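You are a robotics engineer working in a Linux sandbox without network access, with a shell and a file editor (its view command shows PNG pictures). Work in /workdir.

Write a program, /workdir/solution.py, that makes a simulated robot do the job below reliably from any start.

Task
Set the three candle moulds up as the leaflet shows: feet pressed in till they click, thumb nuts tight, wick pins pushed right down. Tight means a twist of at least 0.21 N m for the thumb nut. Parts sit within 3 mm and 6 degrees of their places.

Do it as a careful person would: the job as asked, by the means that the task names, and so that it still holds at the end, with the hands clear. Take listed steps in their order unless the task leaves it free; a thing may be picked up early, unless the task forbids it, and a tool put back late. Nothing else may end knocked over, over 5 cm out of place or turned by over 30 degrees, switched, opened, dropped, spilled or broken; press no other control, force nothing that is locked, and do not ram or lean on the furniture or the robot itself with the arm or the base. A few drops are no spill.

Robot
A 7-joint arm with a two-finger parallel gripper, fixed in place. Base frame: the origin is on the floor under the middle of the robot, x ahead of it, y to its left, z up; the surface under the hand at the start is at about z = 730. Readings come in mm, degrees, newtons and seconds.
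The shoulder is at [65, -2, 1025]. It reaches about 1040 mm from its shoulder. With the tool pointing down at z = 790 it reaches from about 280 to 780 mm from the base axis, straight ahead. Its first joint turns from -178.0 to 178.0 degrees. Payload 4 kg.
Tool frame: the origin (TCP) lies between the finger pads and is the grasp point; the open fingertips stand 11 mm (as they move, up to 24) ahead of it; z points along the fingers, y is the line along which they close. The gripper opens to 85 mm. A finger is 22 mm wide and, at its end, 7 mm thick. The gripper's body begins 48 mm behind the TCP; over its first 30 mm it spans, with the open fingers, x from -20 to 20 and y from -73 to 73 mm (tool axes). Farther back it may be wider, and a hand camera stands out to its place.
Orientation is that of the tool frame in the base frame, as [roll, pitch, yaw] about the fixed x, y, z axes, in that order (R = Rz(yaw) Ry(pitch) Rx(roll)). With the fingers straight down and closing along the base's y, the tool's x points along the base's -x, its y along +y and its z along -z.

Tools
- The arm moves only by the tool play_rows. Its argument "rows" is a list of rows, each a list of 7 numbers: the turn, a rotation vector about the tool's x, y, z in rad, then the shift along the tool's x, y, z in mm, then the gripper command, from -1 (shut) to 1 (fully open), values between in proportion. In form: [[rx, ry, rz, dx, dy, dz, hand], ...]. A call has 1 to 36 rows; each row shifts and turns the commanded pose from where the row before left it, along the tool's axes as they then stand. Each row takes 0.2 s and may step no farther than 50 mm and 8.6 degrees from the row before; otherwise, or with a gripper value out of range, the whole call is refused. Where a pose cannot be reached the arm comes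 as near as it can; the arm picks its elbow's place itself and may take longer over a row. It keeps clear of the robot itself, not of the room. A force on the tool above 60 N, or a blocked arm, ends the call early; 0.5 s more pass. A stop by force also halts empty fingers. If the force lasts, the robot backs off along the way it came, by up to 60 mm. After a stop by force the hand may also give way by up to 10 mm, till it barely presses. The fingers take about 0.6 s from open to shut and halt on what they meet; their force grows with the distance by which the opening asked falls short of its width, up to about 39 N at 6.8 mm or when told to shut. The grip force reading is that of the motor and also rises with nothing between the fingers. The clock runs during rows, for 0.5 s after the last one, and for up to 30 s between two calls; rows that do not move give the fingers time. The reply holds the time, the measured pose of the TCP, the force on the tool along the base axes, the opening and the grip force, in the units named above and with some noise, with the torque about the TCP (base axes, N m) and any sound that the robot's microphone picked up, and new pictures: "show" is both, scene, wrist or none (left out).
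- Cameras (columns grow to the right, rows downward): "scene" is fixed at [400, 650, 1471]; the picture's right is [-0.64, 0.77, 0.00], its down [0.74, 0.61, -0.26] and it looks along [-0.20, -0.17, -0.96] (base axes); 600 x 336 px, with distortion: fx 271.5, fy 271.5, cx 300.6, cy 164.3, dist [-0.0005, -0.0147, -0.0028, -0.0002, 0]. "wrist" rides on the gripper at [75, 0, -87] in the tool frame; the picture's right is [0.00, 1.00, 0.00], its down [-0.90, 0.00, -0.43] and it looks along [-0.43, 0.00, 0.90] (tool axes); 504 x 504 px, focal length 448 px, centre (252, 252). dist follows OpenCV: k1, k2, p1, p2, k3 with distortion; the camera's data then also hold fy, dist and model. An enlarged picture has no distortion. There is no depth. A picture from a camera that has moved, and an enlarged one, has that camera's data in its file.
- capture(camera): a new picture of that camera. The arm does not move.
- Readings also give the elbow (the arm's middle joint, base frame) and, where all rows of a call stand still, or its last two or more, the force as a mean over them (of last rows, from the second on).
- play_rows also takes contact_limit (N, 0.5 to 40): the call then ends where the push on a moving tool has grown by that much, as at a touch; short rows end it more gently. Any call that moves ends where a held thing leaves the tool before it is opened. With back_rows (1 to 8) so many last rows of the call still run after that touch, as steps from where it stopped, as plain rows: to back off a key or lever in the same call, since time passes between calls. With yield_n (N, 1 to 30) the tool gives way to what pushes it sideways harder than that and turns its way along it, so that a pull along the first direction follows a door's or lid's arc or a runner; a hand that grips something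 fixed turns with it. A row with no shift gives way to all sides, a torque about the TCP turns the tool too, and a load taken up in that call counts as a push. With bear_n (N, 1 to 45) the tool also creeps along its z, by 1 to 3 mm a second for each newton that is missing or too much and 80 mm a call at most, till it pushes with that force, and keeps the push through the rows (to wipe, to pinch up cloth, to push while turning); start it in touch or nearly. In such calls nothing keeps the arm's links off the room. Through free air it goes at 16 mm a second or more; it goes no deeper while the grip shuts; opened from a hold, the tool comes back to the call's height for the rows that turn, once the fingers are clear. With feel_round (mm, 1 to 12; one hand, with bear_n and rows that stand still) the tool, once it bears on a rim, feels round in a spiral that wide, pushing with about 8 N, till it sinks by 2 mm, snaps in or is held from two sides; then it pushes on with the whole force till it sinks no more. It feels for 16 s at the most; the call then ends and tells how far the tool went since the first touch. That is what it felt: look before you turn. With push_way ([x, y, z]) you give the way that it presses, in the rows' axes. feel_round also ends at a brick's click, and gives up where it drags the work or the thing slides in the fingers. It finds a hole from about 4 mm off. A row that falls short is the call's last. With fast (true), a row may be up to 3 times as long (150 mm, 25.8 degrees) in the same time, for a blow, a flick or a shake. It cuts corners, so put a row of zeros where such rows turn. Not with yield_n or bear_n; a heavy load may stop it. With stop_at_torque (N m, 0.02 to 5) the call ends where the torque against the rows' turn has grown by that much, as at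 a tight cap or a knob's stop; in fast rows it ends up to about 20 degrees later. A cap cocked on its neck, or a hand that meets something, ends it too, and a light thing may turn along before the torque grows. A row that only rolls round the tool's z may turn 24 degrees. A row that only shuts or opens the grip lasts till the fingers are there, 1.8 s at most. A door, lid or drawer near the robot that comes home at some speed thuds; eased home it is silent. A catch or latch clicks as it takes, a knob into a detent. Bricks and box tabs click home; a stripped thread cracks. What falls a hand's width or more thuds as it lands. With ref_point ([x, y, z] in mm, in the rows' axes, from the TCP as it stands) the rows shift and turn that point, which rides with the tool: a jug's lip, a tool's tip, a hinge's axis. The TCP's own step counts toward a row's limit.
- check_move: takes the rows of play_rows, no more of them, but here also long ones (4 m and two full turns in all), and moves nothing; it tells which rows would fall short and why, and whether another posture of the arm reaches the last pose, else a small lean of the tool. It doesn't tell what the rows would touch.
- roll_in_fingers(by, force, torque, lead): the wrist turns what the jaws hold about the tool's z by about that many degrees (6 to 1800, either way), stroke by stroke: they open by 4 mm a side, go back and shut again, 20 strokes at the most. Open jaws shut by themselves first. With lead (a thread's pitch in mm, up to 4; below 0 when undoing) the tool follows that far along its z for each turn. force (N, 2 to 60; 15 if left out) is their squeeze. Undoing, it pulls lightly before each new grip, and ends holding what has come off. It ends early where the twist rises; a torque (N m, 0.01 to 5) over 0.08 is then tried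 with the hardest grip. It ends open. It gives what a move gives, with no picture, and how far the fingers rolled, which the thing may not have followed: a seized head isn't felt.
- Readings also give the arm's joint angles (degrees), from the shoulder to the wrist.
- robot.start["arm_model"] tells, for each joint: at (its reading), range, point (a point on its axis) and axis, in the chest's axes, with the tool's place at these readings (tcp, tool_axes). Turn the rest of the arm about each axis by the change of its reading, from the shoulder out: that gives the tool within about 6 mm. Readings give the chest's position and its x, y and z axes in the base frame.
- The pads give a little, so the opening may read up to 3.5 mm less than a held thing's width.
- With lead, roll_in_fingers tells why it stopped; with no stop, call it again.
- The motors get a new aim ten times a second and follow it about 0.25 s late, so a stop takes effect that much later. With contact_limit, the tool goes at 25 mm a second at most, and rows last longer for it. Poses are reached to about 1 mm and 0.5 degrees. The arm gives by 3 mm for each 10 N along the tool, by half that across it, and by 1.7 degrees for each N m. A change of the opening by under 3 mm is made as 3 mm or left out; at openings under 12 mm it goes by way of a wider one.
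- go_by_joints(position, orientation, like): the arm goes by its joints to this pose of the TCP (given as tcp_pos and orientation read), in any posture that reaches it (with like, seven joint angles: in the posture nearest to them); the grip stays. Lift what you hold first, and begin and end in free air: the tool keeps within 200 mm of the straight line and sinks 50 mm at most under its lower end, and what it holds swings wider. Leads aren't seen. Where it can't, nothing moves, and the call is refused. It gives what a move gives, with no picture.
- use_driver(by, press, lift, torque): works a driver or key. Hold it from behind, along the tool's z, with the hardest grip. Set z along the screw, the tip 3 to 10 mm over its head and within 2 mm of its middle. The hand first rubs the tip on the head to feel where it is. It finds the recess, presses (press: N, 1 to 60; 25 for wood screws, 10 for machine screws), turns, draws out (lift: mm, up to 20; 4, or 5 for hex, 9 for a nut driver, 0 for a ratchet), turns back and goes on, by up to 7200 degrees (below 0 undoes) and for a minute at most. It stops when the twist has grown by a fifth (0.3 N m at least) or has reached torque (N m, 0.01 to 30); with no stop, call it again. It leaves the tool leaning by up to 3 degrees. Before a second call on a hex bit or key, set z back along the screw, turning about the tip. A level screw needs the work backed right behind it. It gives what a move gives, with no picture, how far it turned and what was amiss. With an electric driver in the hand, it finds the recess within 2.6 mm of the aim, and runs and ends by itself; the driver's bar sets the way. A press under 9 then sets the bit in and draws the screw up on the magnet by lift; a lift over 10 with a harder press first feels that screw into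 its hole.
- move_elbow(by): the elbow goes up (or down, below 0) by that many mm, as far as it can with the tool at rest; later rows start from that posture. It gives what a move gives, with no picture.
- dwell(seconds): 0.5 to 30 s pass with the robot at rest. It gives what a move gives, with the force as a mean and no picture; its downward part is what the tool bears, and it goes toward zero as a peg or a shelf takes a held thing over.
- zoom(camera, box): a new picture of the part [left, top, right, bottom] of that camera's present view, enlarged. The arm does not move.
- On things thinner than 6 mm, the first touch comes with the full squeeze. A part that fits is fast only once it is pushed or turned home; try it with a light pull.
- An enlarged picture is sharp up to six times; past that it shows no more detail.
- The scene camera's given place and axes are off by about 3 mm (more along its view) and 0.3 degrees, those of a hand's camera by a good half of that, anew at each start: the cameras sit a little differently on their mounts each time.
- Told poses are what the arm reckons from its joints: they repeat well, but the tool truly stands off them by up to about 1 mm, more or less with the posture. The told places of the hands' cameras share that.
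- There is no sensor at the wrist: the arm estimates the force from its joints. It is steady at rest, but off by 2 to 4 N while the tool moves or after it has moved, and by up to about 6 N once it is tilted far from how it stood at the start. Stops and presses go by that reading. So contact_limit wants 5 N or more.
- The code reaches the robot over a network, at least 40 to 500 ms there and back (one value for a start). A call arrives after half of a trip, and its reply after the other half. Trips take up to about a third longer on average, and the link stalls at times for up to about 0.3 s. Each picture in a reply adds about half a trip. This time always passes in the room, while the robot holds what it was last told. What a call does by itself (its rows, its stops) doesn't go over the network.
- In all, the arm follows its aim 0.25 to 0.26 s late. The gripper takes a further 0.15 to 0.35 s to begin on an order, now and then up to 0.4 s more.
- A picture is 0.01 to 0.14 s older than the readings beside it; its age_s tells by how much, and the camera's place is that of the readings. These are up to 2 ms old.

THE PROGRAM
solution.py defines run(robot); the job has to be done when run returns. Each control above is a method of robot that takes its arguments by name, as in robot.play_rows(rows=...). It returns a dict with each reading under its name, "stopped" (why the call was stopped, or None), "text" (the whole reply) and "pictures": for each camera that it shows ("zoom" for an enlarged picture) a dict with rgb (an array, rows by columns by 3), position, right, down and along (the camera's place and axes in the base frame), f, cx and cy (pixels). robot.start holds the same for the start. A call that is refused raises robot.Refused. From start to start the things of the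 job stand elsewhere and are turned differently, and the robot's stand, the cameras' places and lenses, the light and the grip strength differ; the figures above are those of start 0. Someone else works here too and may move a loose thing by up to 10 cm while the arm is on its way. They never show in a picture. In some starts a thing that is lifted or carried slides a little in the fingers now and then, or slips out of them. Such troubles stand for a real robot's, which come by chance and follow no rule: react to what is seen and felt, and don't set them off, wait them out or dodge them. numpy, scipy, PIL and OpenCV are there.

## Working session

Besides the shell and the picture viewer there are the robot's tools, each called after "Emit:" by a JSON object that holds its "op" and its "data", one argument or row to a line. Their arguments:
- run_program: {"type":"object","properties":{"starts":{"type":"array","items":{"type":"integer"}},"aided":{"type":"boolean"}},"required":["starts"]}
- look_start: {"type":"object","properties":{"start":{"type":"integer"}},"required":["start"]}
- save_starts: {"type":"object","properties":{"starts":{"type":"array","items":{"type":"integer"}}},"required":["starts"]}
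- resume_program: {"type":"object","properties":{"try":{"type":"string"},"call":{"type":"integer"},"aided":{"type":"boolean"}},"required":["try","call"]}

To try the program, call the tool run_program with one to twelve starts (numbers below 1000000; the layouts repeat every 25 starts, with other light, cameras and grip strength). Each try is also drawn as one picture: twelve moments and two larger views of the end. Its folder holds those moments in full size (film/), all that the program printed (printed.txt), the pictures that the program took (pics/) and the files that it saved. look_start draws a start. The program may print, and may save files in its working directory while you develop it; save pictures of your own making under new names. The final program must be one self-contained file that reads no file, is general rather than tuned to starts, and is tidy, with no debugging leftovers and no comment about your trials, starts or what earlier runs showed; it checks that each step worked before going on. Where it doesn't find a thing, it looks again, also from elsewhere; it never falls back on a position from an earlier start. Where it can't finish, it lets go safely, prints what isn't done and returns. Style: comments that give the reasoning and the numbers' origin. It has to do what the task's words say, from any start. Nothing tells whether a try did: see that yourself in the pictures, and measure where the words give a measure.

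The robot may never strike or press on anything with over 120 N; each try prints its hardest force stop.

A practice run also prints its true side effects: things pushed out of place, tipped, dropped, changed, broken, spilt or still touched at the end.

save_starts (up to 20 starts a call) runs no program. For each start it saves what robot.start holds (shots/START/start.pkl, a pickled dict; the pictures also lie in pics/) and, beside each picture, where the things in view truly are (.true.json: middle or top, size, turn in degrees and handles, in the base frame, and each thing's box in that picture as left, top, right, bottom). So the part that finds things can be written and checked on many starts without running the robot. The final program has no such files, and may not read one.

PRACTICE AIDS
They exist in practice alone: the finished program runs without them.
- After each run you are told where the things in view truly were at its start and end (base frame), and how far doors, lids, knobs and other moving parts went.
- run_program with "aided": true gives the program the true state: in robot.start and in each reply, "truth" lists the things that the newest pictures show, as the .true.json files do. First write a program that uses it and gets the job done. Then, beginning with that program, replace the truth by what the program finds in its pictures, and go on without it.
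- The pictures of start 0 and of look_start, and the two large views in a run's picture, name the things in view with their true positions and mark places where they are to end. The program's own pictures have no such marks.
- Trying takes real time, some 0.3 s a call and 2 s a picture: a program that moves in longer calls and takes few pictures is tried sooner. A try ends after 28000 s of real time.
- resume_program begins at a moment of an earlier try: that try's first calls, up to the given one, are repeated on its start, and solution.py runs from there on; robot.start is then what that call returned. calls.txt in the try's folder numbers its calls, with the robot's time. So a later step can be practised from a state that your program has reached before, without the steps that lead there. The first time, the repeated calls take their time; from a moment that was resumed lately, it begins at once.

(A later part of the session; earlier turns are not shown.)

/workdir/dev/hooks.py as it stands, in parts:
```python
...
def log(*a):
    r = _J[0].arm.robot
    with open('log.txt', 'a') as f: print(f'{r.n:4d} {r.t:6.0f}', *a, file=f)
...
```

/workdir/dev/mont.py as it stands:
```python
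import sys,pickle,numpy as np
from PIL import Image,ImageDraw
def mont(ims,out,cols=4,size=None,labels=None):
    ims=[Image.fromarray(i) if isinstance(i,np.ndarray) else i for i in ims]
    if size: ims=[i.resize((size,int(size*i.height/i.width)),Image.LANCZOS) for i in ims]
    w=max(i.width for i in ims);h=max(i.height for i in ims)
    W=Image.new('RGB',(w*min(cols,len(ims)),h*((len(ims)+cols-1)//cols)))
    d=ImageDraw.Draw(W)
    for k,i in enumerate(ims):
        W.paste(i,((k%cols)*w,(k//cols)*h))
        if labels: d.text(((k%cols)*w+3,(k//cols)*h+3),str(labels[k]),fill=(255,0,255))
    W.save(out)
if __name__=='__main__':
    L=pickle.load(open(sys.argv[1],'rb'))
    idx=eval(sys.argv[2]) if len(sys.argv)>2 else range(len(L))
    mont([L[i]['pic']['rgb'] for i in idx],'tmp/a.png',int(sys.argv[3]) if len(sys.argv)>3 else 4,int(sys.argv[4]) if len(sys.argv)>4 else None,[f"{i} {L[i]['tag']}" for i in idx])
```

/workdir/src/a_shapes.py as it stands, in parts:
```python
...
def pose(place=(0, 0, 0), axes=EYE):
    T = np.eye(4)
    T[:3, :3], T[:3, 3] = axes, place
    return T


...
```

```bash
cd /workdir; cat > dev/lg.sh <<'E'
#!/bin/bash
# compact log
sed -e 's/; the commanded pose[^]]*//' -e 's/stopped in row \([0-9]*\): the force on the tool changed by as much as was asked/TOUCH\1/' -e "s/play_rows //; s/'contact_limit'/cl/; s/roll_in_fingers/roll/; s/'lead': 1.25, //" -e "s/['\"]//g; s/  */ /g; s/\[v\([0-9]*\)\]/v\1/g" runs/$1/log.txt | cut -c1-${2:-200}
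E
chmod +x dev/lg.sh; dev/lg.sh 025_start19 | sed -n '15,175p'
```

```text
 29 60 find square tube 8 [(0.84, [587, 103, 779], 0)] 3s 
 29 60 stock mount [-0.16 0.65 -3.82] [450.6 370. 739. ] y-90.0 t0.0 15752
 29 60 == square foot [448.7 637.7 739. ] y72.3 t0.0 real 45s
 29 60 grasp (0.0, 15.0, 0.0, 0.0) staged lean 15
 32 87 gate square foot 0.93 moved [-0.3 -0.2 -0. ] tilt 0.0 v1
 38 96 took 49.0
 40 103 held [ 0.9 304. ] slid [ 0.2 -0. -0. ] 0.2 [v2]
 42 106 * {cl: 5} [456.0, 149.2, 768.9] F [1.3, -1.6, 0.7] w 49.0 [TOUCH5]
 44 109 grasp (0.0, -15.0, 1.0, 0.0) direct lean 15
 47 115 gate square foot 0.91 moved [ 0.6 -1.4 -0.3] tilt 0.0 v3
 53 125 took 49.0
 55 130 held [ 0.89 297. ] slid [-0. -0. -0.1] 0.4 [v4]
 59 133 held [ 0.88 297. ] slid [ 0.1 -0. -0.1] 0.1 [v5]
 63 138 glide miss [0.08 0.02 1.52] 0.24
 64 140 * {cl: 6} [449.6, 441.2, 784.5] F [0.4, -0.9, -0.5] w 49.0 [TOUCH7]
 67 143 inspect 1.77 [ 0.51 282. ] [ 0.1 -0.2 0. ] y90.2 t0.0 v6
 73 158 * {cl: 15} [451.1, 445.7, 803.7] F [-1.7, -2.9, 3.2] w 24.1 [TOUCH9]
 74 161 * {cl: 25} [451.7, 445.3, 802.5] F [-1.2, -3.4, 3.7] w 21.2 [heard: snap, TOUCH11]
 77 164 inspect 0.93 [ 0.76 267. ] [-0.6 0. 0. ] y90.1 t0.0 v7
 77 164 == round foot [399.8 564.8 739. ] y-0.9 t0.0 real 97s
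 77 164 grasp (0.0, 0.0, 0.0, 0.0) direct lean 0
 80 169 gate round foot 0.89 moved [-0.1 0. -0. ] tilt 0.0 v8
 86 178 took 54.0
 88 183 held [ 0.91 307. ] slid [-0.3 -0. 0.4] 0.5 [v9]
 92 186 held [ 0.91 306. ] slid [ 0. 0. -0.1] 0.0 [v10]
 96 191 glide miss [0.44 0.26 2.08] 0.05
 97 193 * {cl: 6} [450.1, 369.5, 781.7] F [-0.3, -1.1, 0.3] w 54.0 [TOUCH7]
 100 196 inspect 1.58 [ 0.4 313. ] [-0.5 -0.1 0. ] y112.5 t0.0 v11
 106 207 * {cl: 15} [450.1, 370.4, 803.8] F [0.0, -2.4, 2.2] w 23.8 [TOUCH8]
 107 210 * {cl: 25} [449.8, 370.6, 802.6] F [0.6, -2.7, 1.3] w 23.8 [heard: snap, TOUCH9]
 110 213 inspect 0.32 [ 0.88 319. ] [-0.3 0.2 0. ] y112.5 t0.0 v12
 110 213 == six-sided foot [338.9 650.9 739. ] y-1.4 t0.0 real 126s
 110 213 grasp (0.0, -15.0, 1.0, 0.0) direct lean 15
 113 221 gate six-sided foot 0.87 moved [-0.5 0.1 -0. ] tilt 0.0 v13
 119 231 took 53.3
 121 236 held [ 0.87 284. ] slid [-0.6 -0. 0.1] 0.5 [v14]
 125 240 held [ 0.83 284. ] slid [ 0. 0. -0.] 0.1 [v15]
 129 244 glide miss [-0.35 0.16 2.46] 0.22
 130 246 * {cl: 6} [450.3, 299.5, 783.8] F [0.5, -2.5, 0.4] w 53.3 [TOUCH7]
 133 249 inspect 1.82 [ 0.36 255. ] [-0.6 0.3 0. ] y-0.1 t0.0 v16
 139 259 * {cl: 15} [450.1, 294.8, 804.0] F [-0.7, -2.9, 1.2] w 24.1 [TOUCH8]
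 140 262 * {cl: 25} [450.3, 294.7, 802.9] F [-0.6, -2.0, 2.1] w 24.1 [heard: snap, TOUCH9]
 143 265 inspect 0.9 [ 0.73 296. ] [-0.6 -0. 0. ] y-0.0 t0.0 v17
 143 265 == square tube [587.4 103.2 739. ] y16.3 t0.0 real 158s
 143 265 grasp (0.0, 7.5, 0.0, 0.0) direct lean 8
 146 272 gate square tube 0.88 moved [-0.1 -0.3 0. ] tilt 0.0 v18
 152 281 took 42.8
 154 286 held [ 0.58 173. ] slid [-0.6 0. 1.3] 1.7 [v19]
 158 289 held [ 0.57 174. ] slid [-0.9 0.1 1.8] 0.8 [v20]
 162 294 glide miss [ 0.36 -0.41 1.6 ] 0.36
 163 296 * {cl: 6} [450.3, 445.0, 847.0] F [0.4, 0.6, -0.5] w 42.8 [TOUCH9]
 164 298 * {cl: 14} [450.4, 445.0, 847.0] F [1.0, 0.5, -0.2] w 42.8 [TOUCH6]
 166 300 held [ 0.63 174. ] slid [-0. 0.1 0.1] 0.1 [v21]
 170 304 held [ 0.89 189. ] slid [ 0.5 -0.3 2.9] 1.7 [v22]
 174 308 glide miss [ 0.09 -0.64 2.47] 0.38
 175 311 * {cl: 6} [450.4, 443.0, 846.5] F [-1.8, -1.1, 0.9] w 42.8 [TOUCH11]
 178 314 inspect -0.27 [ 0.9 213. ] [0.2 0.4 0. ] y179.9 t0.0 v23
 178 314 == round tube [276.6 227.1 739. ] y0.5 t0.0 real 191s
 178 314 grasp (0.0, 0.0, 0.0, 0.0) direct lean 0
 181 320 gate round tube -0.04 moved [ 6.9 4.1 -3.7] tilt 15.8 v24
 185 328 find round tube 2 [(0.8, [285, 271, 779], 0)] 0s [v25, v26]
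 185 328 grasp (0.0, 0.0, 0.0, 0.0) direct lean 0
 188 334 gate round tube 0.86 moved [-0.6 -0.1 -0. ] tilt 0.0 v27
 194 343 took 47.9
 196 347 held [ 0.97 168. ] slid [-1.1 -0. 0.4] 0.2 [v28]
 200 350 held [ 0.94 168. ] slid [ 0. -0. -0.] 0.1 [v29]
 204 355 glide miss [-0.12 0.15 2.14] 0.12
 205 358 * {cl: 6} [450.3, 369.8, 839.8] F [0.9, -0.8, 0.2] w 47.9 [TOUCH10]
 208 361 inspect -0.41 [ 0.94 232. ] [0.3 0.2 0. ] y157.4 t0.0 v30
 208 361 == six-sided tube [346.5 176.1 739. ] y31.9 t0.0 real 218s
 208 361 grasp (0.0, 0.0, 0.0, 0.0) direct lean 0
 211 366 gate six-sided tube 0.89 moved [ 0.1 -0. 0. ] tilt 0.0 v31
 217 375 took 46.8
 219 379 held [ 0.96 221. ] slid [ 0.9 -0. -0.3] 0.3 [v32]
 223 382 held [ 0.97 221. ] slid [-0. -0. 0.] 0.0 [v33]
 227 387 glide miss [-0.3 0.28 1.67] 0.45
 228 390 * {cl: 6} [450.1, 293.5, 839.6] F [-0.1, -2.0, -0.3] w 46.8 [TOUCH10]
 231 393 inspect 0.48 [ 0.8 288. ] [-0.4 -0.4 0. ] y120.1 t0.0 v34
 231 393 == bridge [348.8 370.1 739. ] y90.0 t0.0 real 235s
 231 393 grasp (0.0, 0.0, 0.0, 0.0) direct lean 0
 234 398 gate bridge 0.87 moved [-0.2 -0.2 0. ] tilt 0.0 v35
 240 407 took 24.1
 242 410 held [ 0.76 98. ] slid [-0.5 0. 0.2] 2.1 [v36]
 246 413 held [ 0.87 98. ] slid [-0.1 -0.1 -0.2] 1.6 [v37]
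 250 418 glide miss [-0.2 -0.32 2.51] 0.28
 251 422 * {cl: 6} [450.0, 369.9, 875.3] F [-1.1, -1.5, 0.1] w 24.1 [TOUCH20]
 254 426 inspect 1.25 [ 0.89 166. ] [-0.1 -0.2 0. ] y-179.8 t0.0 v38
 254 426 == thumb nut [306.6 325.3 739. ] y2.3 t0.0 real 254s
 254 426 grasp (15.0, 0.0, 1.0, 0.0) direct lean 0
 257 432 gate thumb nut 0.6 moved [ 0.1 -0.5 0. ] tilt 0.0 v39
 263 441 took 28.8
 265 446 held [ 0.92 138. ] slid [-0.8 -0. 0.1] 0.8 [v40]
 269 449 held [ 0.9 139. ] slid [-0.1 -0. 0.1] 0.2 [v41]
 273 454 glide miss [-0.08 0.5 1.94] 0.36
 274 456 * {cl: 6} [450.3, 493.6, 899.3] F [0.7, -1.1, 1.2] w 28.8 [TOUCH9]
 277 459 inspect 6.65 [ 0.83 156. ] [-0.4 -0.2 6.7] y0.0 t0.0 v42
 281 467 inspect 6.89 [ 0.9 156. ] [-0.2 -0.2 6.9] y-0.0 t0.0 v43
 285 472 glide miss [0.25 0. 0.16] 0.16
 286 532 * roll {by: 750, torque: 0.08} [450.1, 493.8, 897.2] F [-1.0, -1.3, 0.9] w 44.3 [fingers rolled: 750.0, strokes: 6]
 291 538 inspect 4.77 [ 0.9 156. ] [-0.4 -0.1 4.8] y4.4 t0.0 v44
 295 543 glide miss [ 0.33 -0.74 0.07] 0.37
 296 604 * roll {by: 750, torque: 0.08} [450.4, 494.0, 896.9] F [-0.7, -2.5, 0.2] w 44.3 [fingers rolled: 750.0, strokes: 6]
 301 610 inspect 2.46 [ 0.88 156. ] [-0.4 -0.1 2.5] y6.1 t0.0 v45
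 305 615 glide miss [-0.35 -0.11 -0.03] 0.25
 306 650 * roll {by: np.float64(478.79), torque: 0.08} [450.7, 492.7, 894.8] F [-0.7, -2.1, 0.0] w 44.3 [fingers rolled: 479.0, strokes: 4]
 311 659 inspect 0.85 [ 0.9 156. ] [-0.4 -0.2 0.9] y7.3 t0.0 v46
 311 659 == thumb nut [285.7 573.9 739. ] y-22.0 t0.0 real 399s
 311 659 grasp (15.0, 0.0, 1.0, 0.0) direct lean 0
 314 665 gate thumb nut 0.68 moved [-0.1 0.3 0. ] tilt 0.0 v47
 320 674 took 28.8
 322 679 held [ 0.91 134. ] slid [-0.1 0. -0.5] 0.4 [v48]
 326 682 held [ 0.92 140. ] slid [-0. -0. 0.1] 0.2 [v49]
 330 687 glide miss [0.72 0.15 1.73] 0.3
 331 689 * {cl: 6} [449.8, 245.9, 898.8] F [-0.3, -2.6, 2.2] w 28.8 [TOUCH8]
 334 692 inspect 8.08 [ 0.86 156. ] [-0.2 -0.2 8.1] y29.8 t0.0 v50
 338 700 inspect 7.16 [ 0.85 156. ] [-0. -0.3 7.2] y29.7 t0.0 v51
 342 704 glide miss [-0.46 -0.43 0.38] 0.22
 343 757 * roll {by: 750, torque: 0.08} [450.5, 245.3, 897.7] F [0.0, -0.9, -0.4] w 44.6 [fingers rolled: 750.0, strokes: 5]
 348 768 inspect 4.63 [ 0.91 156. ] [-0. -0.3 4.6] y30.2 t0.0 v52
 352 773 glide miss [ 0.04 -0.03 -0.07] 0.2
 353 824 * roll {by: 750, torque: 0.08} [449.5, 245.4, 895.3] F [0.0, -0.7, -0.7] w 44.6 [fingers rolled: 750.0, strokes: 5]
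 358 836 inspect 1.96 [ 0.86 156. ] [-0.1 -0.4 2. ] y30.0 t0.0 v53
 362 840 glide miss [ 0.17 0.37 -0.51] 0.14
 363 863 * roll {by: np.float64(335.41), torque: 0.08} [450.3, 245.5, 892.6] F [1.2, -3.3, -0.1] w 44.6 [fingers rolled: 335.0, strokes: 3]
 368 873 inspect 1.12 [ 0.84 156. ] [-0.2 -0.2 1.1] y24.5 t0.0 v54
 368 873 == thumb nut [450.7 494.2 862.9] y-82.7 t0.0 real 538s
 372 878 inspect 0.99 [ 0.86 156. ] [-0.1 -0.2 1. ] y24.0 t0.0 v55
 376 883 glide miss [ 0.32 -0.45 0.04] 0.02
 377 917 * roll {by: 450, torque: 0.05} [450.4, 245.4, 893.0] F [-0.1, -1.2, 0.4] w 44.3 [fingers rolled: 301.0, strokes: 4, stopped: the twist at the wrist rose to the torque asked for]
 382 925 inspect -0.08 [ 0.83 156. ] [-0.2 -0.2 0. ] y16.7 t0.0 v56
 386 930 glide miss [0.41 0.07 0.28] 0.29
 387 937 * roll {by: -70} [450.1, 245.5, 892.6] F [1.1, -2.5, 0.9] w 44.3 [fingers rolled: -70.0, strokes: 2]
 391 944 inspect 0.96 [ 0.92 156. ] [-0.4 -0.2 1. ] y7.7 t0.0 v57
 395 949 glide miss [ 0.37 -0.09 0.24] 0.31
 396 986 * roll {by: 450, torque: 0.05} [450.6, 493.3, 893.0] F [-0.1, -0.1, -1.4] w 44.3 [fingers rolled: 184.0, strokes: 6, stopped: the twist at the wrist rose to the torque asked for]
 400 992 inspect 0.13 [ 0.81 156. ] [-0.1 -0.2 0.1] y25.4 t0.0 v58
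 404 997 glide miss [-0.03 0.07 0.15] 0.04
 405 1014 * roll {by: 450, torque: 0.2} [450.4, 245.3, 892.2] F [0.1, -2.6, 0.9] w 44.6 [fingers rolled: 66.0, strokes: 3, stopped: the twist at the wrist rose to the torque asked for]
 409 1021 inspect 0.35 [ 0.88 156. ] [-0.4 -0.1 0.4] y0.4 t0.0 v59
 413 1026 glide miss [ 0.07 -0.16 -0.37] 0.07
 414 1039 * roll {by: 450, torque: 0.35} [450.6, 493.1, 891.8] F [0.4, -1.4, -0.4] w 44.3 [fingers rolled: 11.0, strokes: 2, stopped: the twist at the wrist rose to the torque asked for]
 418 1044 inspect -0.15 [ 0.85 156. ] [-0. -0.3 0. ] y31.3 t0.0 v60
 422 1049 glide miss [0.61 0.03 0.26] 0.09
 423 1061 * roll {by: 450, torque: 0.35} [450.3, 245.4, 892.1] F [0.6, -2.5, 0.3] w 28.8 [fingers rolled: 21.0, strokes: 2, stopped: it has come off its thread and is still held]
 428 1068 inspect 0.22 [ 0.79 156. ] [-0.2 -0.2 0.2] y22.5 t0.0 v61
 432 1072 glide miss [ 0.1 -0.4 -0.82] 0.2
 433 1085 * roll {by: 450, torque: 0.35} [450.3, 245.6, 892.4] F [0.2, -1.1, -0.2] w 44.3 [fingers rolled: 17.0, strokes: 2, stopped: the twist at the wrist rose to the torque asked for]
 437 1091 inspect 0.32 [ 0.78 156. ] [-0.5 -0.2 0.3] y6.1 t0.0 v62
 441 1096 glide miss [ 0.21 -0.64 -0.02] 0.34
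 442 1109 * roll {by: 450, torque: 0.35} [450.5, 493.2, 892.7] F [0.3, -2.1, 0.1] w 44.3 [fingers rolled: 17.0, strokes: 2, stopped: the twist at the wrist rose to the torque asked for]
 447 1115 inspect 0.41 [ 0.79 156. ] [-0.5 -0.2 0.4] y11.7 t0.0 v63
 447 1115 == wick pin [555.4 371.7 739. ] y-88.6 t0.8 real 686s
 447 1115 grasp (0.0, 0.0, 1.0, 0.0) direct lean 1
 450 1125 gate wick pin 0.77 moved [-0.2 -0.3 -0. ] tilt 1.1 v64
 456 1134 took 14.8
 459 1137 held [ 0.88 222. ] slid [ 0.9 0. -1.2] 1.4 [v65, v66]
 464 1146 held [ 0.93 229. ] slid [ 0.7 -0.1 -1. ] 0.2 [v67, v68]
 468 1152 glide miss [-0.04 0.64 2.09] 0.36
 470 1163 * {cl: 6} [452.4, 297.0, 902.4] F [0.5, -1.8, -1.1] w 14.8 [TOUCH12]
 471 1166 * {cl: 14} [452.0, 296.3, 893.3] F [-0.8, -4.0, -0.4] w 14.8 [TOUCH10]
 474 1169 held [ 0.92 221. ] slid [-0.1 -0.1 0.3] 0.4 [v69, v70]
```

```bash
cd /workdir; dev/lg.sh 025_start19 | sed -n '176,215p'; echo ======; dev/lg.sh 025_start10 | grep -n -E 'TROUBLE|==|nut|inspect|roll|pin|heard' | sed -n '4,200p' | cut -c1-190
```

```text
 479 1173 held [ 0.88 222. ] slid [-0.1 0. 0.1] 0.1 [v71, v72]
 483 1178 glide miss [-0.36 -0.11 2.02] 0.17
 485 1190 * {cl: 6} [451.2, 294.5, 893.1] F [-2.0, 2.3, 0.5] w 14.8 [TOUCH17]
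 488 1193 inspect None [ 0.44 64. ] [151.3 1. 1.4] y-179.7 t0.2 v73
 488 1193 !! TROUBLE Trouble(the wick pin doesnt sit in its place) inspect:1468 < _inspect:1746 < install:1501 < finish:1619 < attend_to:1607
 493 1205 find wick pin 2 [(0.76, [453, 293, 823], 2)] 0s [v74, v75]
 493 1205 grasp (0.0, 0.0, 2.0, 0.0) direct lean 2
 496 1218 gate wick pin 0.48 moved [-2.2 4. 7.4] tilt 6.7 v76
 500 1227 find wick pin 2 [(0.76, [452, 294, 822], 1)] 0s [v77, v78]
 500 1227 grasp (0.0, 0.0, 2.0, 0.0) direct lean 1
 503 1237 gate wick pin 0.64 moved [-1.3 -1.5 -4.6] tilt 0.1 v79
 509 1246 took 14.8
 512 1249 held [ 0.87 238. ] slid [-0.1 0.2 -2.7] 1.0 [v80, v81]
 517 1259 held [ 0.88 235. ] slid [ 1.1 -0. -1.5] 0.3 [v82, v83]
 521 1264 glide miss [0.67 0.18 1.96] 0.36
 522 1266 * {cl: 6} [452.4, 294.1, 991.4] F [1.5, -1.6, -0.2] w 14.8 [TOUCH5]
 525 1268 held [ 0.87 234. ] slid [ 0.6 0.1 -0.8] 0.2 [v84, v85]
 530 1272 held [ 0.82 234. ] slid [ 0.6 -0. -0.9] 0.3 [v86, v87]
 534 1277 glide miss [-0.31 0.22 2.86] 0.18
 536 1289 * {cl: 6} [452.3, 295.4, 891.4] F [-0.4, -1.0, 1.5] w 14.8 [TOUCH18]
 539 1292 inspect None [ 0.73 71. ] [150.4 0.3 0.8] y0.2 t0.2 v88
 539 1292 !! TROUBLE Trouble(the wick pin doesnt sit in its place) inspect:1468 < _inspect:1746 < install:1501 < finish:1619 < attend_to:1607
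 544 1304 find wick pin 2 [(0.77, [453, 294, 823], 1)] 0s [v89, v90]
 544 1304 grasp (0.0, 0.0, 2.0, 0.0) direct lean 1
 547 1317 gate wick pin 0.53 moved [ 2. -4. 8.] tilt 6.4 v91
 552 1324 !! TROUBLE Trouble(the fingers didnt get the wick pin) take:1378 < install:1494 < finish:1619 < attend_to:1607
 558 1335 find wick pin 2 [(0.77, [453, 295, 822], 1)] 0s [v92, v93]
 558 1335 grasp (0.0, 0.0, 2.0, 0.0) direct lean 1
 561 1346 gate wick pin 0.58 moved [-1.5 -1.7 -4.9] tilt 0.1 v94
 567 1355 took 14.8
 570 1358 held [ 0.91 235. ] slid [ 0.9 0.1 -2.7] 0.1 [v95, v96]
 575 1368 held [ 0.8 231. ] slid [ 1.2 -0. -1.5] 0.3 [v97, v98]
 579 1373 glide miss [-0.2 -0.28 2.29] 0.33
 581 1385 * {cl: 6} [451.8, 294.9, 892.8] F [1.0, -1.3, 0.5] w 14.8 [TOUCH18]
 584 1388 inspect None [ 0.72 69. ] [151.5 -0.6 1.2] y-179.9 t0.3 v99
 584 1388 !! TROUBLE Trouble(the wick pin doesnt sit in its place) inspect:1468 < _inspect:1746 < install:1501 < finish:1619 < attend_to:1607
 589 1400 find wick pin 2 [(0.76, [452, 293, 823], 1)] 0s [v100, v101]
 589 1400 grasp (0.0, 0.0, 2.0, 0.0) direct lean 1
 592 1410 gate wick pin 0.53 moved [1.6 2.9 4.8] tilt 8.2 v102
 597 1417 !! TROUBLE Trouble(the fingers didnt get the wick pin) take:1378 < install:1494 < finish:1619 < attend_to:1607
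======
8: 29 57 find thumb nut 8 [(0.78, [381, 412, 747], 0)] 0s 
9: 29 57 find thumb nut 8 [(0.78, [353, 239, 747], 0)] 0s 
17: 29 57 == square foot [504.9 630.7 739. ] y56.5 t0.0 real 42s
30: 68 142 inspect 1.73 [ 0.53 282. ] [0.3 0.3 0. ] y179.6 t0.0 v6
32: 75 160 * {cl: 25} [551.4, 445.5, 802.8] F [0.6, -2.2, 2.3] w 24.0 [heard: snap, TOUCH10]
33: 78 162 inspect 0.57 [ 0.85 261. ] [-0.3 0. 0. ] y179.5 t0.0 v7
34: 78 162 == round foot [617.9 577.6 739. ] y12.0 t0.0 real 89s
42: 101 194 inspect 1.36 [ 0.9 300. ] [-0.2 -0.1 0. ] y157.3 t0.0 v11
44: 108 208 * {cl: 25} [551.9, 370.0, 803.1] F [-1.2, -2.9, 2.5] w 20.8 [heard: snap, TOUCH11]
45: 111 211 inspect 0.28 [ 0.81 322. ] [-0.2 -0.1 0. ] y157.4 t0.0 v12
46: 111 211 == six-sided foot [376.8 569.9 739. ] y57.2 t0.0 real 119s
54: 134 242 inspect 1.73 [ 0.4 255. ] [-0.7 0.3 0. ] y59.7 t0.0 v16
56: 141 260 * {cl: 25} [552.2, 295.9, 802.9] F [1.1, -1.6, 1.4] w 24.0 [heard: snap, TOUCH10]
57: 144 262 inspect 0.32 [ 0.9 244. ] [ 0.2 -0. 0. ] y59.5 t0.0 v17
58: 144 262 == square tube [660.4 156.6 739. ] y69.8 t0.0 real 148s
66: 167 297 inspect 0.08 [ 0.8 244. ] [-0.3 0.5 0. ] y-179.9 t0.0 v21
67: 167 297 == round tube [403.3 183.5 739. ] y0.5 t0.0 real 169s
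75: 190 329 inspect -0.17 [ 0.84 232. ] [ 0.3 -0.1 0. ] y-179.8 t0.0 v25
76: 190 329 == six-sided tube [538.3 123.7 739. ] y19.2 t0.0 real 190s
84: 213 362 inspect 0.33 [ 0.78 290. ] [-0.1 -0.4 0. ] y179.9 t0.0 v29
85: 213 362 == bridge [448.9 370.8 739. ] y90.0 t0.0 real 211s
93: 236 393 inspect 1.35 [ 0.9 168. ] [-0.2 0.3 0. ] y-179.9 t0.0 v33
94: 236 393 == thumb nut [381.4 411.7 739. ] y-26.6 t0.0 real 230s
96: 239 399 gate thumb nut 0.52 moved [-1.4 -1.8 -2.6] tilt 18.0 v34
98: 242 403 gate thumb nut 0.65 moved [1.5 2. 2.6] tilt 0.0 v35
100: 245 408 gate thumb nut 0.47 moved [-1.8 2.1 -4.2] tilt 18.1 v36
101: 249 418 find thumb nut 2 [(0.72, [382, 412, 747], 0)] 0s [v37, v38]
103: 252 424 gate thumb nut 0.42 moved [ 1.6 -2. -2.4] tilt 19.0 v39
104: 256 434 find thumb nut 2 [(0.73, [381, 412, 747], 0)] 0s [v40, v41]
105: 256 434 !! TROUBLE Trouble(the thumb nut cant be made out) take:1370 < install:1494 < finish:1619 < attend_to:1607
106: 261 441 find thumb nut 2 [(0.72, [382, 412, 747], 0)] 0s [v42, v43]
108: 264 448 gate thumb nut 0.41 moved [ 0.1 -2.3 -2. ] tilt 19.3 v44
109: 268 456 find thumb nut 2 [(0.71, [382, 412, 747], 0)] 0s [v45, v46]
111: 271 462 gate thumb nut 0.68 moved [-0.2 -0.3 -0. ] tilt 0.0 v47
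117: 291 486 inspect 7.67 [ 0.9 156. ] [0. 0. 7.7] y-0.0 t0.0 v50
118: 294 490 inspect 7.66 [ 0.87 156. ] [-0.3 -0. 7.7] y-0.6 t0.0 v51
120: 299 554 * roll {by: 750, torque: 0.08} [550.5, 494.2, 895.5] F [1.2, 0.5, 0.3] w 44.0 [fingers rolled: 750.0, strokes: 6]
121: 304 561 inspect 5.16 [ 0.84 156. ] [-0.4 0. 5.2] y-0.8 t0.0 v52
123: 309 625 * roll {by: 750, torque: 0.08} [549.8, 493.9, 895.4] F [0.4, 1.1, -2.2] w 44.0 [fingers rolled: 750.0, strokes: 6]
124: 314 632 inspect 2.87 [ 0.88 156. ] [-0.4 0.1 2.9] y-0.4 t0.0 v53
126: 319 683 * roll {by: np.float64(596.89), torque: 0.08} [550.9, 494.2, 892.1] F [0.9, -0.9, -0.6] w 44.4 [fingers rolled: 597.0, strokes: 5]
127: 324 690 inspect 0.91 [ 0.79 156. ] [-0.5 0.1 0.9] y3.1 t0.0 v54
128: 324 690 == thumb nut [353.4 238.9 739. ] y21.3 t0.0 real 416s
130: 327 696 gate thumb nut 0.66 moved [-0.2 0.1 0. ] tilt 0.0 v55
136: 347 722 inspect 8.07 [ 0.87 156. ] [0.2 0. 8.1] y29.6 t0.0 v58
137: 351 729 inspect 7.29 [ 0.89 156. ] [ 0. -0.2 7.3] y29.5 t0.0 v59
139: 356 795 * roll {by: 750, torque: 0.08} [550.3, 246.0, 898.1] F [1.9, -1.3, -0.1] w 44.8 [fingers rolled: 750.0, strokes: 6]
140: 361 801 inspect 4.57 [ 0.88 156. ] [ 0. -0.2 4.6] y30.3 t0.0 v60
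142: 366 867 * roll {by: 750, torque: 0.08} [550.0, 246.0, 895.3] F [2.0, 0.5, -0.1] w 44.8 [fingers rolled: 750.0, strokes: 6]
143: 371 874 inspect 1.96 [ 0.88 156. ] [-0.1 -0.2 2. ] y30.8 t0.0 v61
145: 376 900 * roll {by: np.float64(334.25), torque: 0.08} [550.4, 245.8, 894.0] F [0.2, 0.5, 0.8] w 44.8 [fingers rolled: 334.0, strokes: 3]
146: 381 910 inspect 0.54 [ 0.88 156. ] [ 0.1 -0.3 0.5] y28.4 t0.0 v62
147: 381 910 == thumb nut [550.7 495.6 863.2] y-86.9 t0.0 real 565s
148: 385 914 inspect 0.67 [ 0.87 156. ] [ 0.2 -0.2 0.7] y27.8 t0.0 v63
150: 390 952 * roll {by: 450, torque: 0.05} [550.4, 245.9, 893.0] F [0.8, -1.5, -0.4] w 44.8 [fingers rolled: 307.0, strokes: 4, stopped: the twist at the wrist rose to the torque asked for]
151: 395 959 inspect -0.34 [ 0.87 156. ] [ 0. -0.2 0. ] y35.6 t0.0 v64
153: 400 971 * roll {by: -70} [550.3, 245.7, 893.1] F [1.8, -0.9, -0.3] w 44.4 [fingers rolled: -70.0, strokes: 2]
154: 404 976 inspect 0.55 [ 0.82 156. ] [-0.3 0.1 0.6] y3.1 t0.0 v65
156: 409 995 * roll {by: 450, torque: 0.05} [550.0, 494.2, 893.1] F [0.3, 0.1, 0.6] w 44.4 [fingers rolled: 68.0, strokes: 3, stopped: the twist at the wrist rose to the torque asked for]
157: 413 1001 inspect -0.16 [ 0.83 156. ] [ 0.1 -0.1 0. ] y41.4 t0.0 v66
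159: 418 1022 * roll {by: 450, torque: 0.2} [550.3, 245.9, 892.7] F [2.0, -1.0, -1.2] w 44.4 [fingers rolled: 99.0, strokes: 3, stopped: the twist at the wrist rose to the torque asked for]
160: 422 1029 inspect 0.18 [ 0.81 156. ] [-0.3 0. 0.2] y11.7 t0.0 v67
162: 427 1047 * roll {by: 450, torque: 0.35} [549.6, 494.0, 892.4] F [-0.3, -1.2, -0.3] w 45.2 [fingers rolled: 22.0, strokes: 2, stopped: the twist at the wrist rose to the torque asked for
163: 431 1053 inspect -0.2 [ 0.81 156. ] [ 0. -0. 0.] y37.9 t0.0 v68
165: 436 1071 * roll {by: 450, torque: 0.35} [549.8, 246.1, 892.1] F [1.0, 0.2, -1.4] w 44.4 [fingers rolled: 21.0, strokes: 2, stopped: the twist at the wrist rose to the torque asked for]
166: 440 1077 inspect 0.72 [ 0.67 156. ] [-0.6 0.4 0.7] y8.1 t0.0 v69
168: 445 1093 * roll {by: 450, torque: 0.35} [550.0, 493.7, 891.9] F [1.0, 0.1, -1.0] w 44.4 [fingers rolled: 2.0, strokes: 2, stopped: the twist at the wrist rose to the torque asked for]
169: 450 1099 inspect 0.56 [ 0.72 156. ] [-0.4 0.2 0.6] y3.7 t0.0 v70
170: 450 1099 == wick pin [655.8 372.1 739. ] y-107.8 t0.8 real 686s
172: 453 1108 gate wick pin 0.64 moved [-0.5 -0.2 0. ] tilt 0.2 v71
181: 477 1150 inspect None [ 0.56 64. ] [149.2 2.9 -0.2] y148.3 t1.2 v76
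182: 477 1150 !! TROUBLE Trouble(the wick pin doesnt sit in its place) inspect:1468 < _inspect:1746 < install:1501 < finish:1619 < attend_to:1607
184: 480 1154 !! TROUBLE Trouble(the arm fell short) travel:1189 < look_down:1192 < look_twice:1198 < find_near:1285 < find_again:1295 < recover:1598 < attend_to:1606
186: 483 1157 !! TROUBLE Trouble(the arm fell short) travel:1189 < look_down:1192 < look_twice:1198 < find_near:1285 < find_again:1295 < recover:1598 < attend_to:1606
188: 486 1160 !! TROUBLE Trouble(the arm fell short) travel:1189 < look_down:1192 < look_twice:1198 < find_near:1285 < find_again:1295 < recover:1598 < attend_to:1606
190: 488 1162 !! TROUBLE Trouble(the arm fell short) travel:1189 < look_down:1192 < look_twice:1198 < find_near:1285 < find_again:1295 < recover:1598 < attend_to:1606
192: 490 1165 !! TROUBLE Trouble(the arm fell short) travel:1189 < look_down:1192 < look_twice:1198 < find_near:1285 < find_again:1295 < recover:1598 < attend_to:1606
```

```bash
cd /workdir; cat > dev/vm.py <<'E'
"""vm.py cols size run:n,n run:n ... -> tmp/a.png"""
import sys,glob;sys.path.insert(0,'/workdir/dev')
from mont import *
fs=[]
for a in sys.argv[3:]:
    r,ns=a.split(':'); t,s=r.split('_')
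    fs+=[glob.glob(f'/workdir/runs/{int(t):03d}_start{s}/v{int(n):03d}_*.jpg')[0] for n in ns.split(',')]
mont([Image.open(f) for f in fs],'/workdir/tmp/a.png',int(sys.argv[1]),int(sys.argv[2]),[f.split('/')[-2][4:]+' '+f.split('/')[-1][:-4] for f in fs])
E
python dev/vm.py 4 400 25_19:19,22,39,73 25_10:34,35,47,76; sed -n '/^47[0-9] /,/^48[0-9] /p' runs/025_start10/arm.txt | tail -8 | cut -c1-230; tail -9 runs/025_start10/arm.txt | cut -c1-230
```

```text
472 play_rows 36 1140.9 [551.9, 297.2, 921.5] [-178.8, -7.8, -121.8] [1.9, -0.8, -0.2] [0.33, 0.24, 0.07] 14.8 [9.0, 68.9, -85.0, 57.2, 69.6, 105.2, 171.8] None
473 play_rows 20 1143.0 [552.1, 296.9, 911.4] [-178.9, -7.8, -121.8] [-0.4, -0.9, -0.2] [0.38, 0.01, -0.08] 14.8 [8.6, 70.2, -86.0, 58.2, 70.9, 104.9, 171.0] stopped in row 7: the force on the tool changed by as much as was asked;
474 play_rows 15 1146.9 [552.4, 297.2, 892.6] [-179.1, -7.8, -121.8] [0.4, -0.3, 1.1] [0.12, 0.18, 0.04] 14.8 [8.2, 71.3, -84.8, 59.5, 70.9, 102.9, 170.5] stopped in row 15: the force on the tool changed by as much as was asked; t
475 play_rows 1 1148.2 [553.5, 297.4, 892.6] [-179.1, -7.8, -121.8] [0.0, -1.3, -0.9] [0.19, -0.07, 0.07] 24.4 [8.3, 71.3, -84.7, 59.3, 70.9, 102.9, 170.7] None
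476 play_rows 3 1149.5 [556.3, 305.4, 951.7] [-178.9, -8.1, -121.8] [1.3, -0.4, 0.1] [0.21, 0.06, -0.07] 24.4 [11.9, 66.8, -84.1, 50.7, 68.6, 108.3, 175.1] None
478 play_rows 1 1151.4 [556.3, 305.4, 952.0] [-178.8, -8.1, -121.8] [1.5, -0.4, 0.5] [0.21, 0.08, -0.07] 34.4 [12.0, 66.7, -84.1, 50.7, 68.7, 108.4, 175.0] None
479 play_rows 36 1152.7 [554.7, 305.0, 993.4] [-178.8, -7.8, -121.8] [0.0, -0.7, -0.5] [0.22, -0.08, -0.12] 34.4 [14.0, 67.9, -96.2, 45.6, 78.4, 117.4, 175.7] None
480 play_rows 2 1153.8 [555.1, 304.9, 993.7] [-178.8, -7.9, -121.8] [0.6, -0.8, -1.4] [0.25, 0.02, -0.13] 34.4 [14.1, 67.9, -96.1, 45.4, 78.4, 117.5, 175.8] None
485 play_rows 36 1159.3 [551.3, 303.9, 1012.0] [-178.4, -6.9, -122.4] [1.2, -1.3, -1.5] [0.29, 0.16, -0.13] 54.4 [13.7, 66.0, -96.3, 45.6, 77.5, 117.9, 175.0] None
486 play_rows 1 1160.2 [551.3, 304.0, 1012.2] [-178.4, -6.9, -122.4] [1.0, -1.3, -1.5] [0.28, 0.12, -0.12] 54.4 [13.8, 66.0, -96.3, 45.5, 77.5, 117.9, 175.0] None
487 play_rows 1 1161.5 [551.3, 304.1, 1012.2] [-178.4, -6.9, -122.4] [1.1, -1.2, -1.6] [0.28, 0.14, -0.13] 64.4 [13.8, 66.0, -96.3, 45.5, 77.5, 117.9, 175.0] None
488 play_rows 36 1162.5 [549.3, 303.2, 1022.1] [-178.2, -6.8, -122.9] [-0.1, -0.5, -2.7] [0.25, -0.07, 0.03] 64.4 [14.0, 64.3, -93.8, 44.6, 75.0, 117.5, 175.2] None
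489 play_rows 1 1163.8 [549.3, 303.2, 1022.4] [-178.2, -6.8, -122.9] [-0.6, -0.9, -2.9] [0.3, -0.15, 0.05] 74.4 [14.0, 64.2, -93.9, 44.6, 75.0, 117.5, 175.2] None
490 play_rows 36 1164.8 [548.2, 303.4, 1027.5] [-178.3, -6.8, -122.9] [1.8, 0.0, 0.4] [0.16, 0.19, -0.01] 74.4 [14.2, 63.8, -93.8, 44.0, 74.8, 117.9, 175.5] None
491 play_rows 1 1166.1 [548.1, 303.4, 1027.7] [-177.9, -6.5, -123.0] [1.7, -1.4, -0.6] [0.36, 0.12, -0.03] 84.4 [13.9, 63.6, -93.8, 44.9, 74.8, 117.5, 175.0] None
492 play_rows 36 1167.1 [545.8, 303.2, 1036.0] [-177.9, -6.4, -122.9] [0.3, 1.0, -1.0] [-0.05, -0.07, -0.06] 84.4 [14.3, 62.9, -93.7, 44.0, 74.5, 118.2, 175.4] None
493 play_rows 1 1168.0 [545.2, 302.6, 1041.0] [-177.8, -5.9, -123.5] [1.3, -3.1, 0.2] [0.55, 0.13, -0.12] 84.4 [13.9, 61.8, -92.2, 44.3, 72.7, 117.3, 175.0] None
```

View /workdir/tmp/a.png

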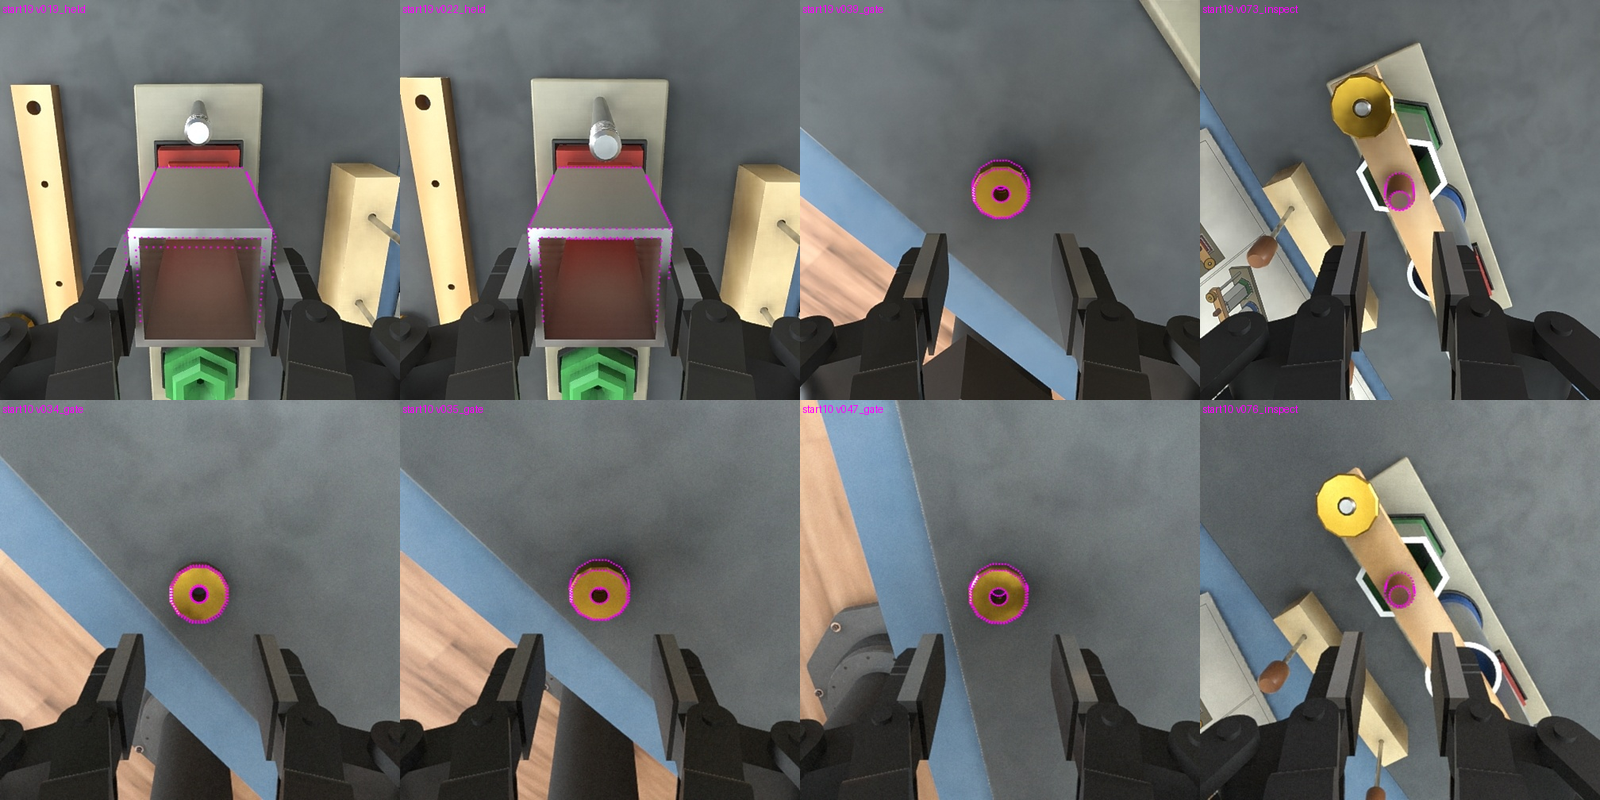

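```bash
cd /workdir; cat > dev/jt.py <<'E'
import sys,re,ast,numpy as np
for run in sys.argv[1:]:
    out=[]
    for l in open(f'runs/{run}/arm.txt'):
        L=[ast.literal_eval(x) for x in re.findall(r'\[[^\]]*\]',l)[:5]]
        out.append([int(l.split()[0])]+L[4]+L[0]+L[1])
    A=np.array(out); print(run,'min',A[:,1:8].min(0),'max',A[:,1:8].max(0))
    print(' '.join(f'{int(a[0])}:{a[3]:.0f}/{a[7]:.0f}' for a in A[::12]))
E
python dev/jt.py 025_start19 025_start10
```

```text
025_start19 min [  14.1  -22.3  -39.1   41.6  -58.6    4.2 -175.2] max [ 89.3  67.7  62.5 127.5  25.8  90.8 175.1]
1:-3/131 24:12/51 41:9/34 54:43/-93 69:9/47 83:10/35 97:5/72 111:21/15 126:16/48 139:7/59 153:6/50 168:5/49 184:21/-9 199:15/55 214:14/73 228:14/64 243:16/53 258:19/14 272:43/-78 286:5/-28 299:-1/-31 313:4/-73 328:15/-70 342:-5/-2 355:58/-175 369:0/0 383:-0/-0 396:-8/-10 410:-9/-4 423:1/-24 436:-10/-4 451:-13/25 467:27/-140 483:26/-139 501:-3/0 518:44/-153 534:44/-153 550:29/-82 565:14/14 581:53/-142 597:22/42 612:26/9 628:-39/169 645:-5/-69 663:21/-164
025_start10 min [   8.2  -12.3  -96.3   15.6  -40.3   24.5 -137.5] max [ 70.8  77.7  39.4 119.4  78.4 118.2 175.8]
1:-17/141 24:-1/45 41:23/-40 54:18/-62 69:25/-103 83:4/-12 97:-17/60 110:-20/87 125:-3/42 139:29/-102 153:-6/52 168:-11/44 183:-13/47 197:3/6 211:-12/52 226:-14/47 241:-6/-7 262:0/1 278:16/5 293:14/3 307:1/1 320:5/-56 334:18/-63 349:18/-64 363:-6/-2 376:32/-137 390:14/-74 403:-10/-2 417:-13/-7 430:-11/-5 444:-11/-2 458:-17/37 474:-85/170 487:-96/175
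```

```bash
cd /workdir; sed -n '/^45[3-9] /p;/^46[0-8] /p' runs/025_start19/arm.txt | cut -c1-120; ls runs/025_start19/pics | awk -F_ '$1>560 && $1<640' | grep png | tr '\n' ' '; ls runs/025_start19/pics | grep zoom | grep png | tr '\n' ' '; python dev/vm.py 4 400 25_19:65,66,67,68
```

```text
453 play_rows 2 1129.1 [552.9, 370.9, 870.0] [179.2, 0.5, 69.1] [0.7, -2.6, -0.2] [0.41, 0.07, 0.08] 25.2 [31.7, 51.2, -
454 play_rows 1 1130.1 [553.0, 370.9, 870.2] [179.2, 0.4, 69.1] [0.6, -2.5, -0.2] [0.41, 0.05, 0.11] 25.2 [31.7, 51.2, -
455 play_rows 1 1131.5 [553.0, 370.9, 870.2] [179.1, 0.4, 69.1] [0.7, -2.6, -0.1] [0.4, 0.06, 0.09] 14.8 [31.7, 51.2, -1
456 play_rows 6 1133.5 [553.0, 371.7, 920.9] [179.2, 0.4, 69.1] [-0.7, -3.3, 0.1] [0.51, -0.17, -0.1] 14.8 [31.9, 48.7, 
457 play_rows 11 1136.6 [450.2, 443.0, 1024.6] [179.9, -0.3, 67.1] [1.8, -2.4, -0.3] [0.36, 0.22, -0.02] 14.8 [42.9, 41.
460 play_rows 30 1144.5 [451.9, 295.0, 1016.5] [179.9, -1.5, -112.4] [0.6, -0.6, -0.7] [0.19, 0.07, -0.13] 14.8 [53.5, 2
461 play_rows 1 1145.5 [451.8, 296.4, 1009.9] [179.9, -1.6, -112.3] [0.3, -1.5, -0.2] [0.35, -0.15, 0.05] 14.8 [53.6, 28
462 play_rows 1 1146.5 [451.9, 296.5, 1004.9] [179.9, -1.6, -112.3] [0.0, -1.6, 0.1] [0.38, -0.11, 0.06] 14.8 [53.5, 28.
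465 play_rows 1 1148.5 [451.9, 296.0, 1001.6] [-179.8, -2.0, -112.8] [0.5, -2.9, 0.0] [0.56, -0.05, 0.08] 14.8 [53.9, 29
466 play_rows 1 1149.5 [452.1, 295.7, 997.7] [-179.8, -1.9, -112.8] [0.9, -2.9, 0.5] [0.52, 0.03, 0.04] 14.8 [53.9, 29.1
467 play_rows 1 1150.5 [452.0, 295.5, 995.4] [-179.8, -1.9, -112.8] [1.0, -3.0, -0.6] [0.51, 0.02, 0.02] 14.8 [53.9, 29.
468 play_rows 1 1151.5 [451.7, 296.7, 993.1] [-179.8, -1.9, -112.8] [1.6, -2.4, 0.2] [0.42, 0.04, 0.08] 14.8 [54.0, 29.4
564_wrist.png 565_zoom.png 569_wrist.png 570_zoom.png 577_wrist.png 578_zoom.png 582_wrist.png 583_zoom.png 593_wrist.png 596_wrist.png 598_wrist.png 601_wrist.png 610_wrist.png 612_wrist.png 615_wrist.png 624_wrist.png 625_zoom.png 629_wrist.png 630_zoom.png 639_wrist.png 510_zoom.png 515_zoom.png 526_zoom.png 531_zoom.png 565_zoom.png 570_zoom.png 578_zoom.png 583_zoom.png 625_zoom.png 630_zoom.png 671_zoom.png 676_zoom.png 706_zoom.png 711_zoom.png 719_zoom.png 724_zoom.png 
```

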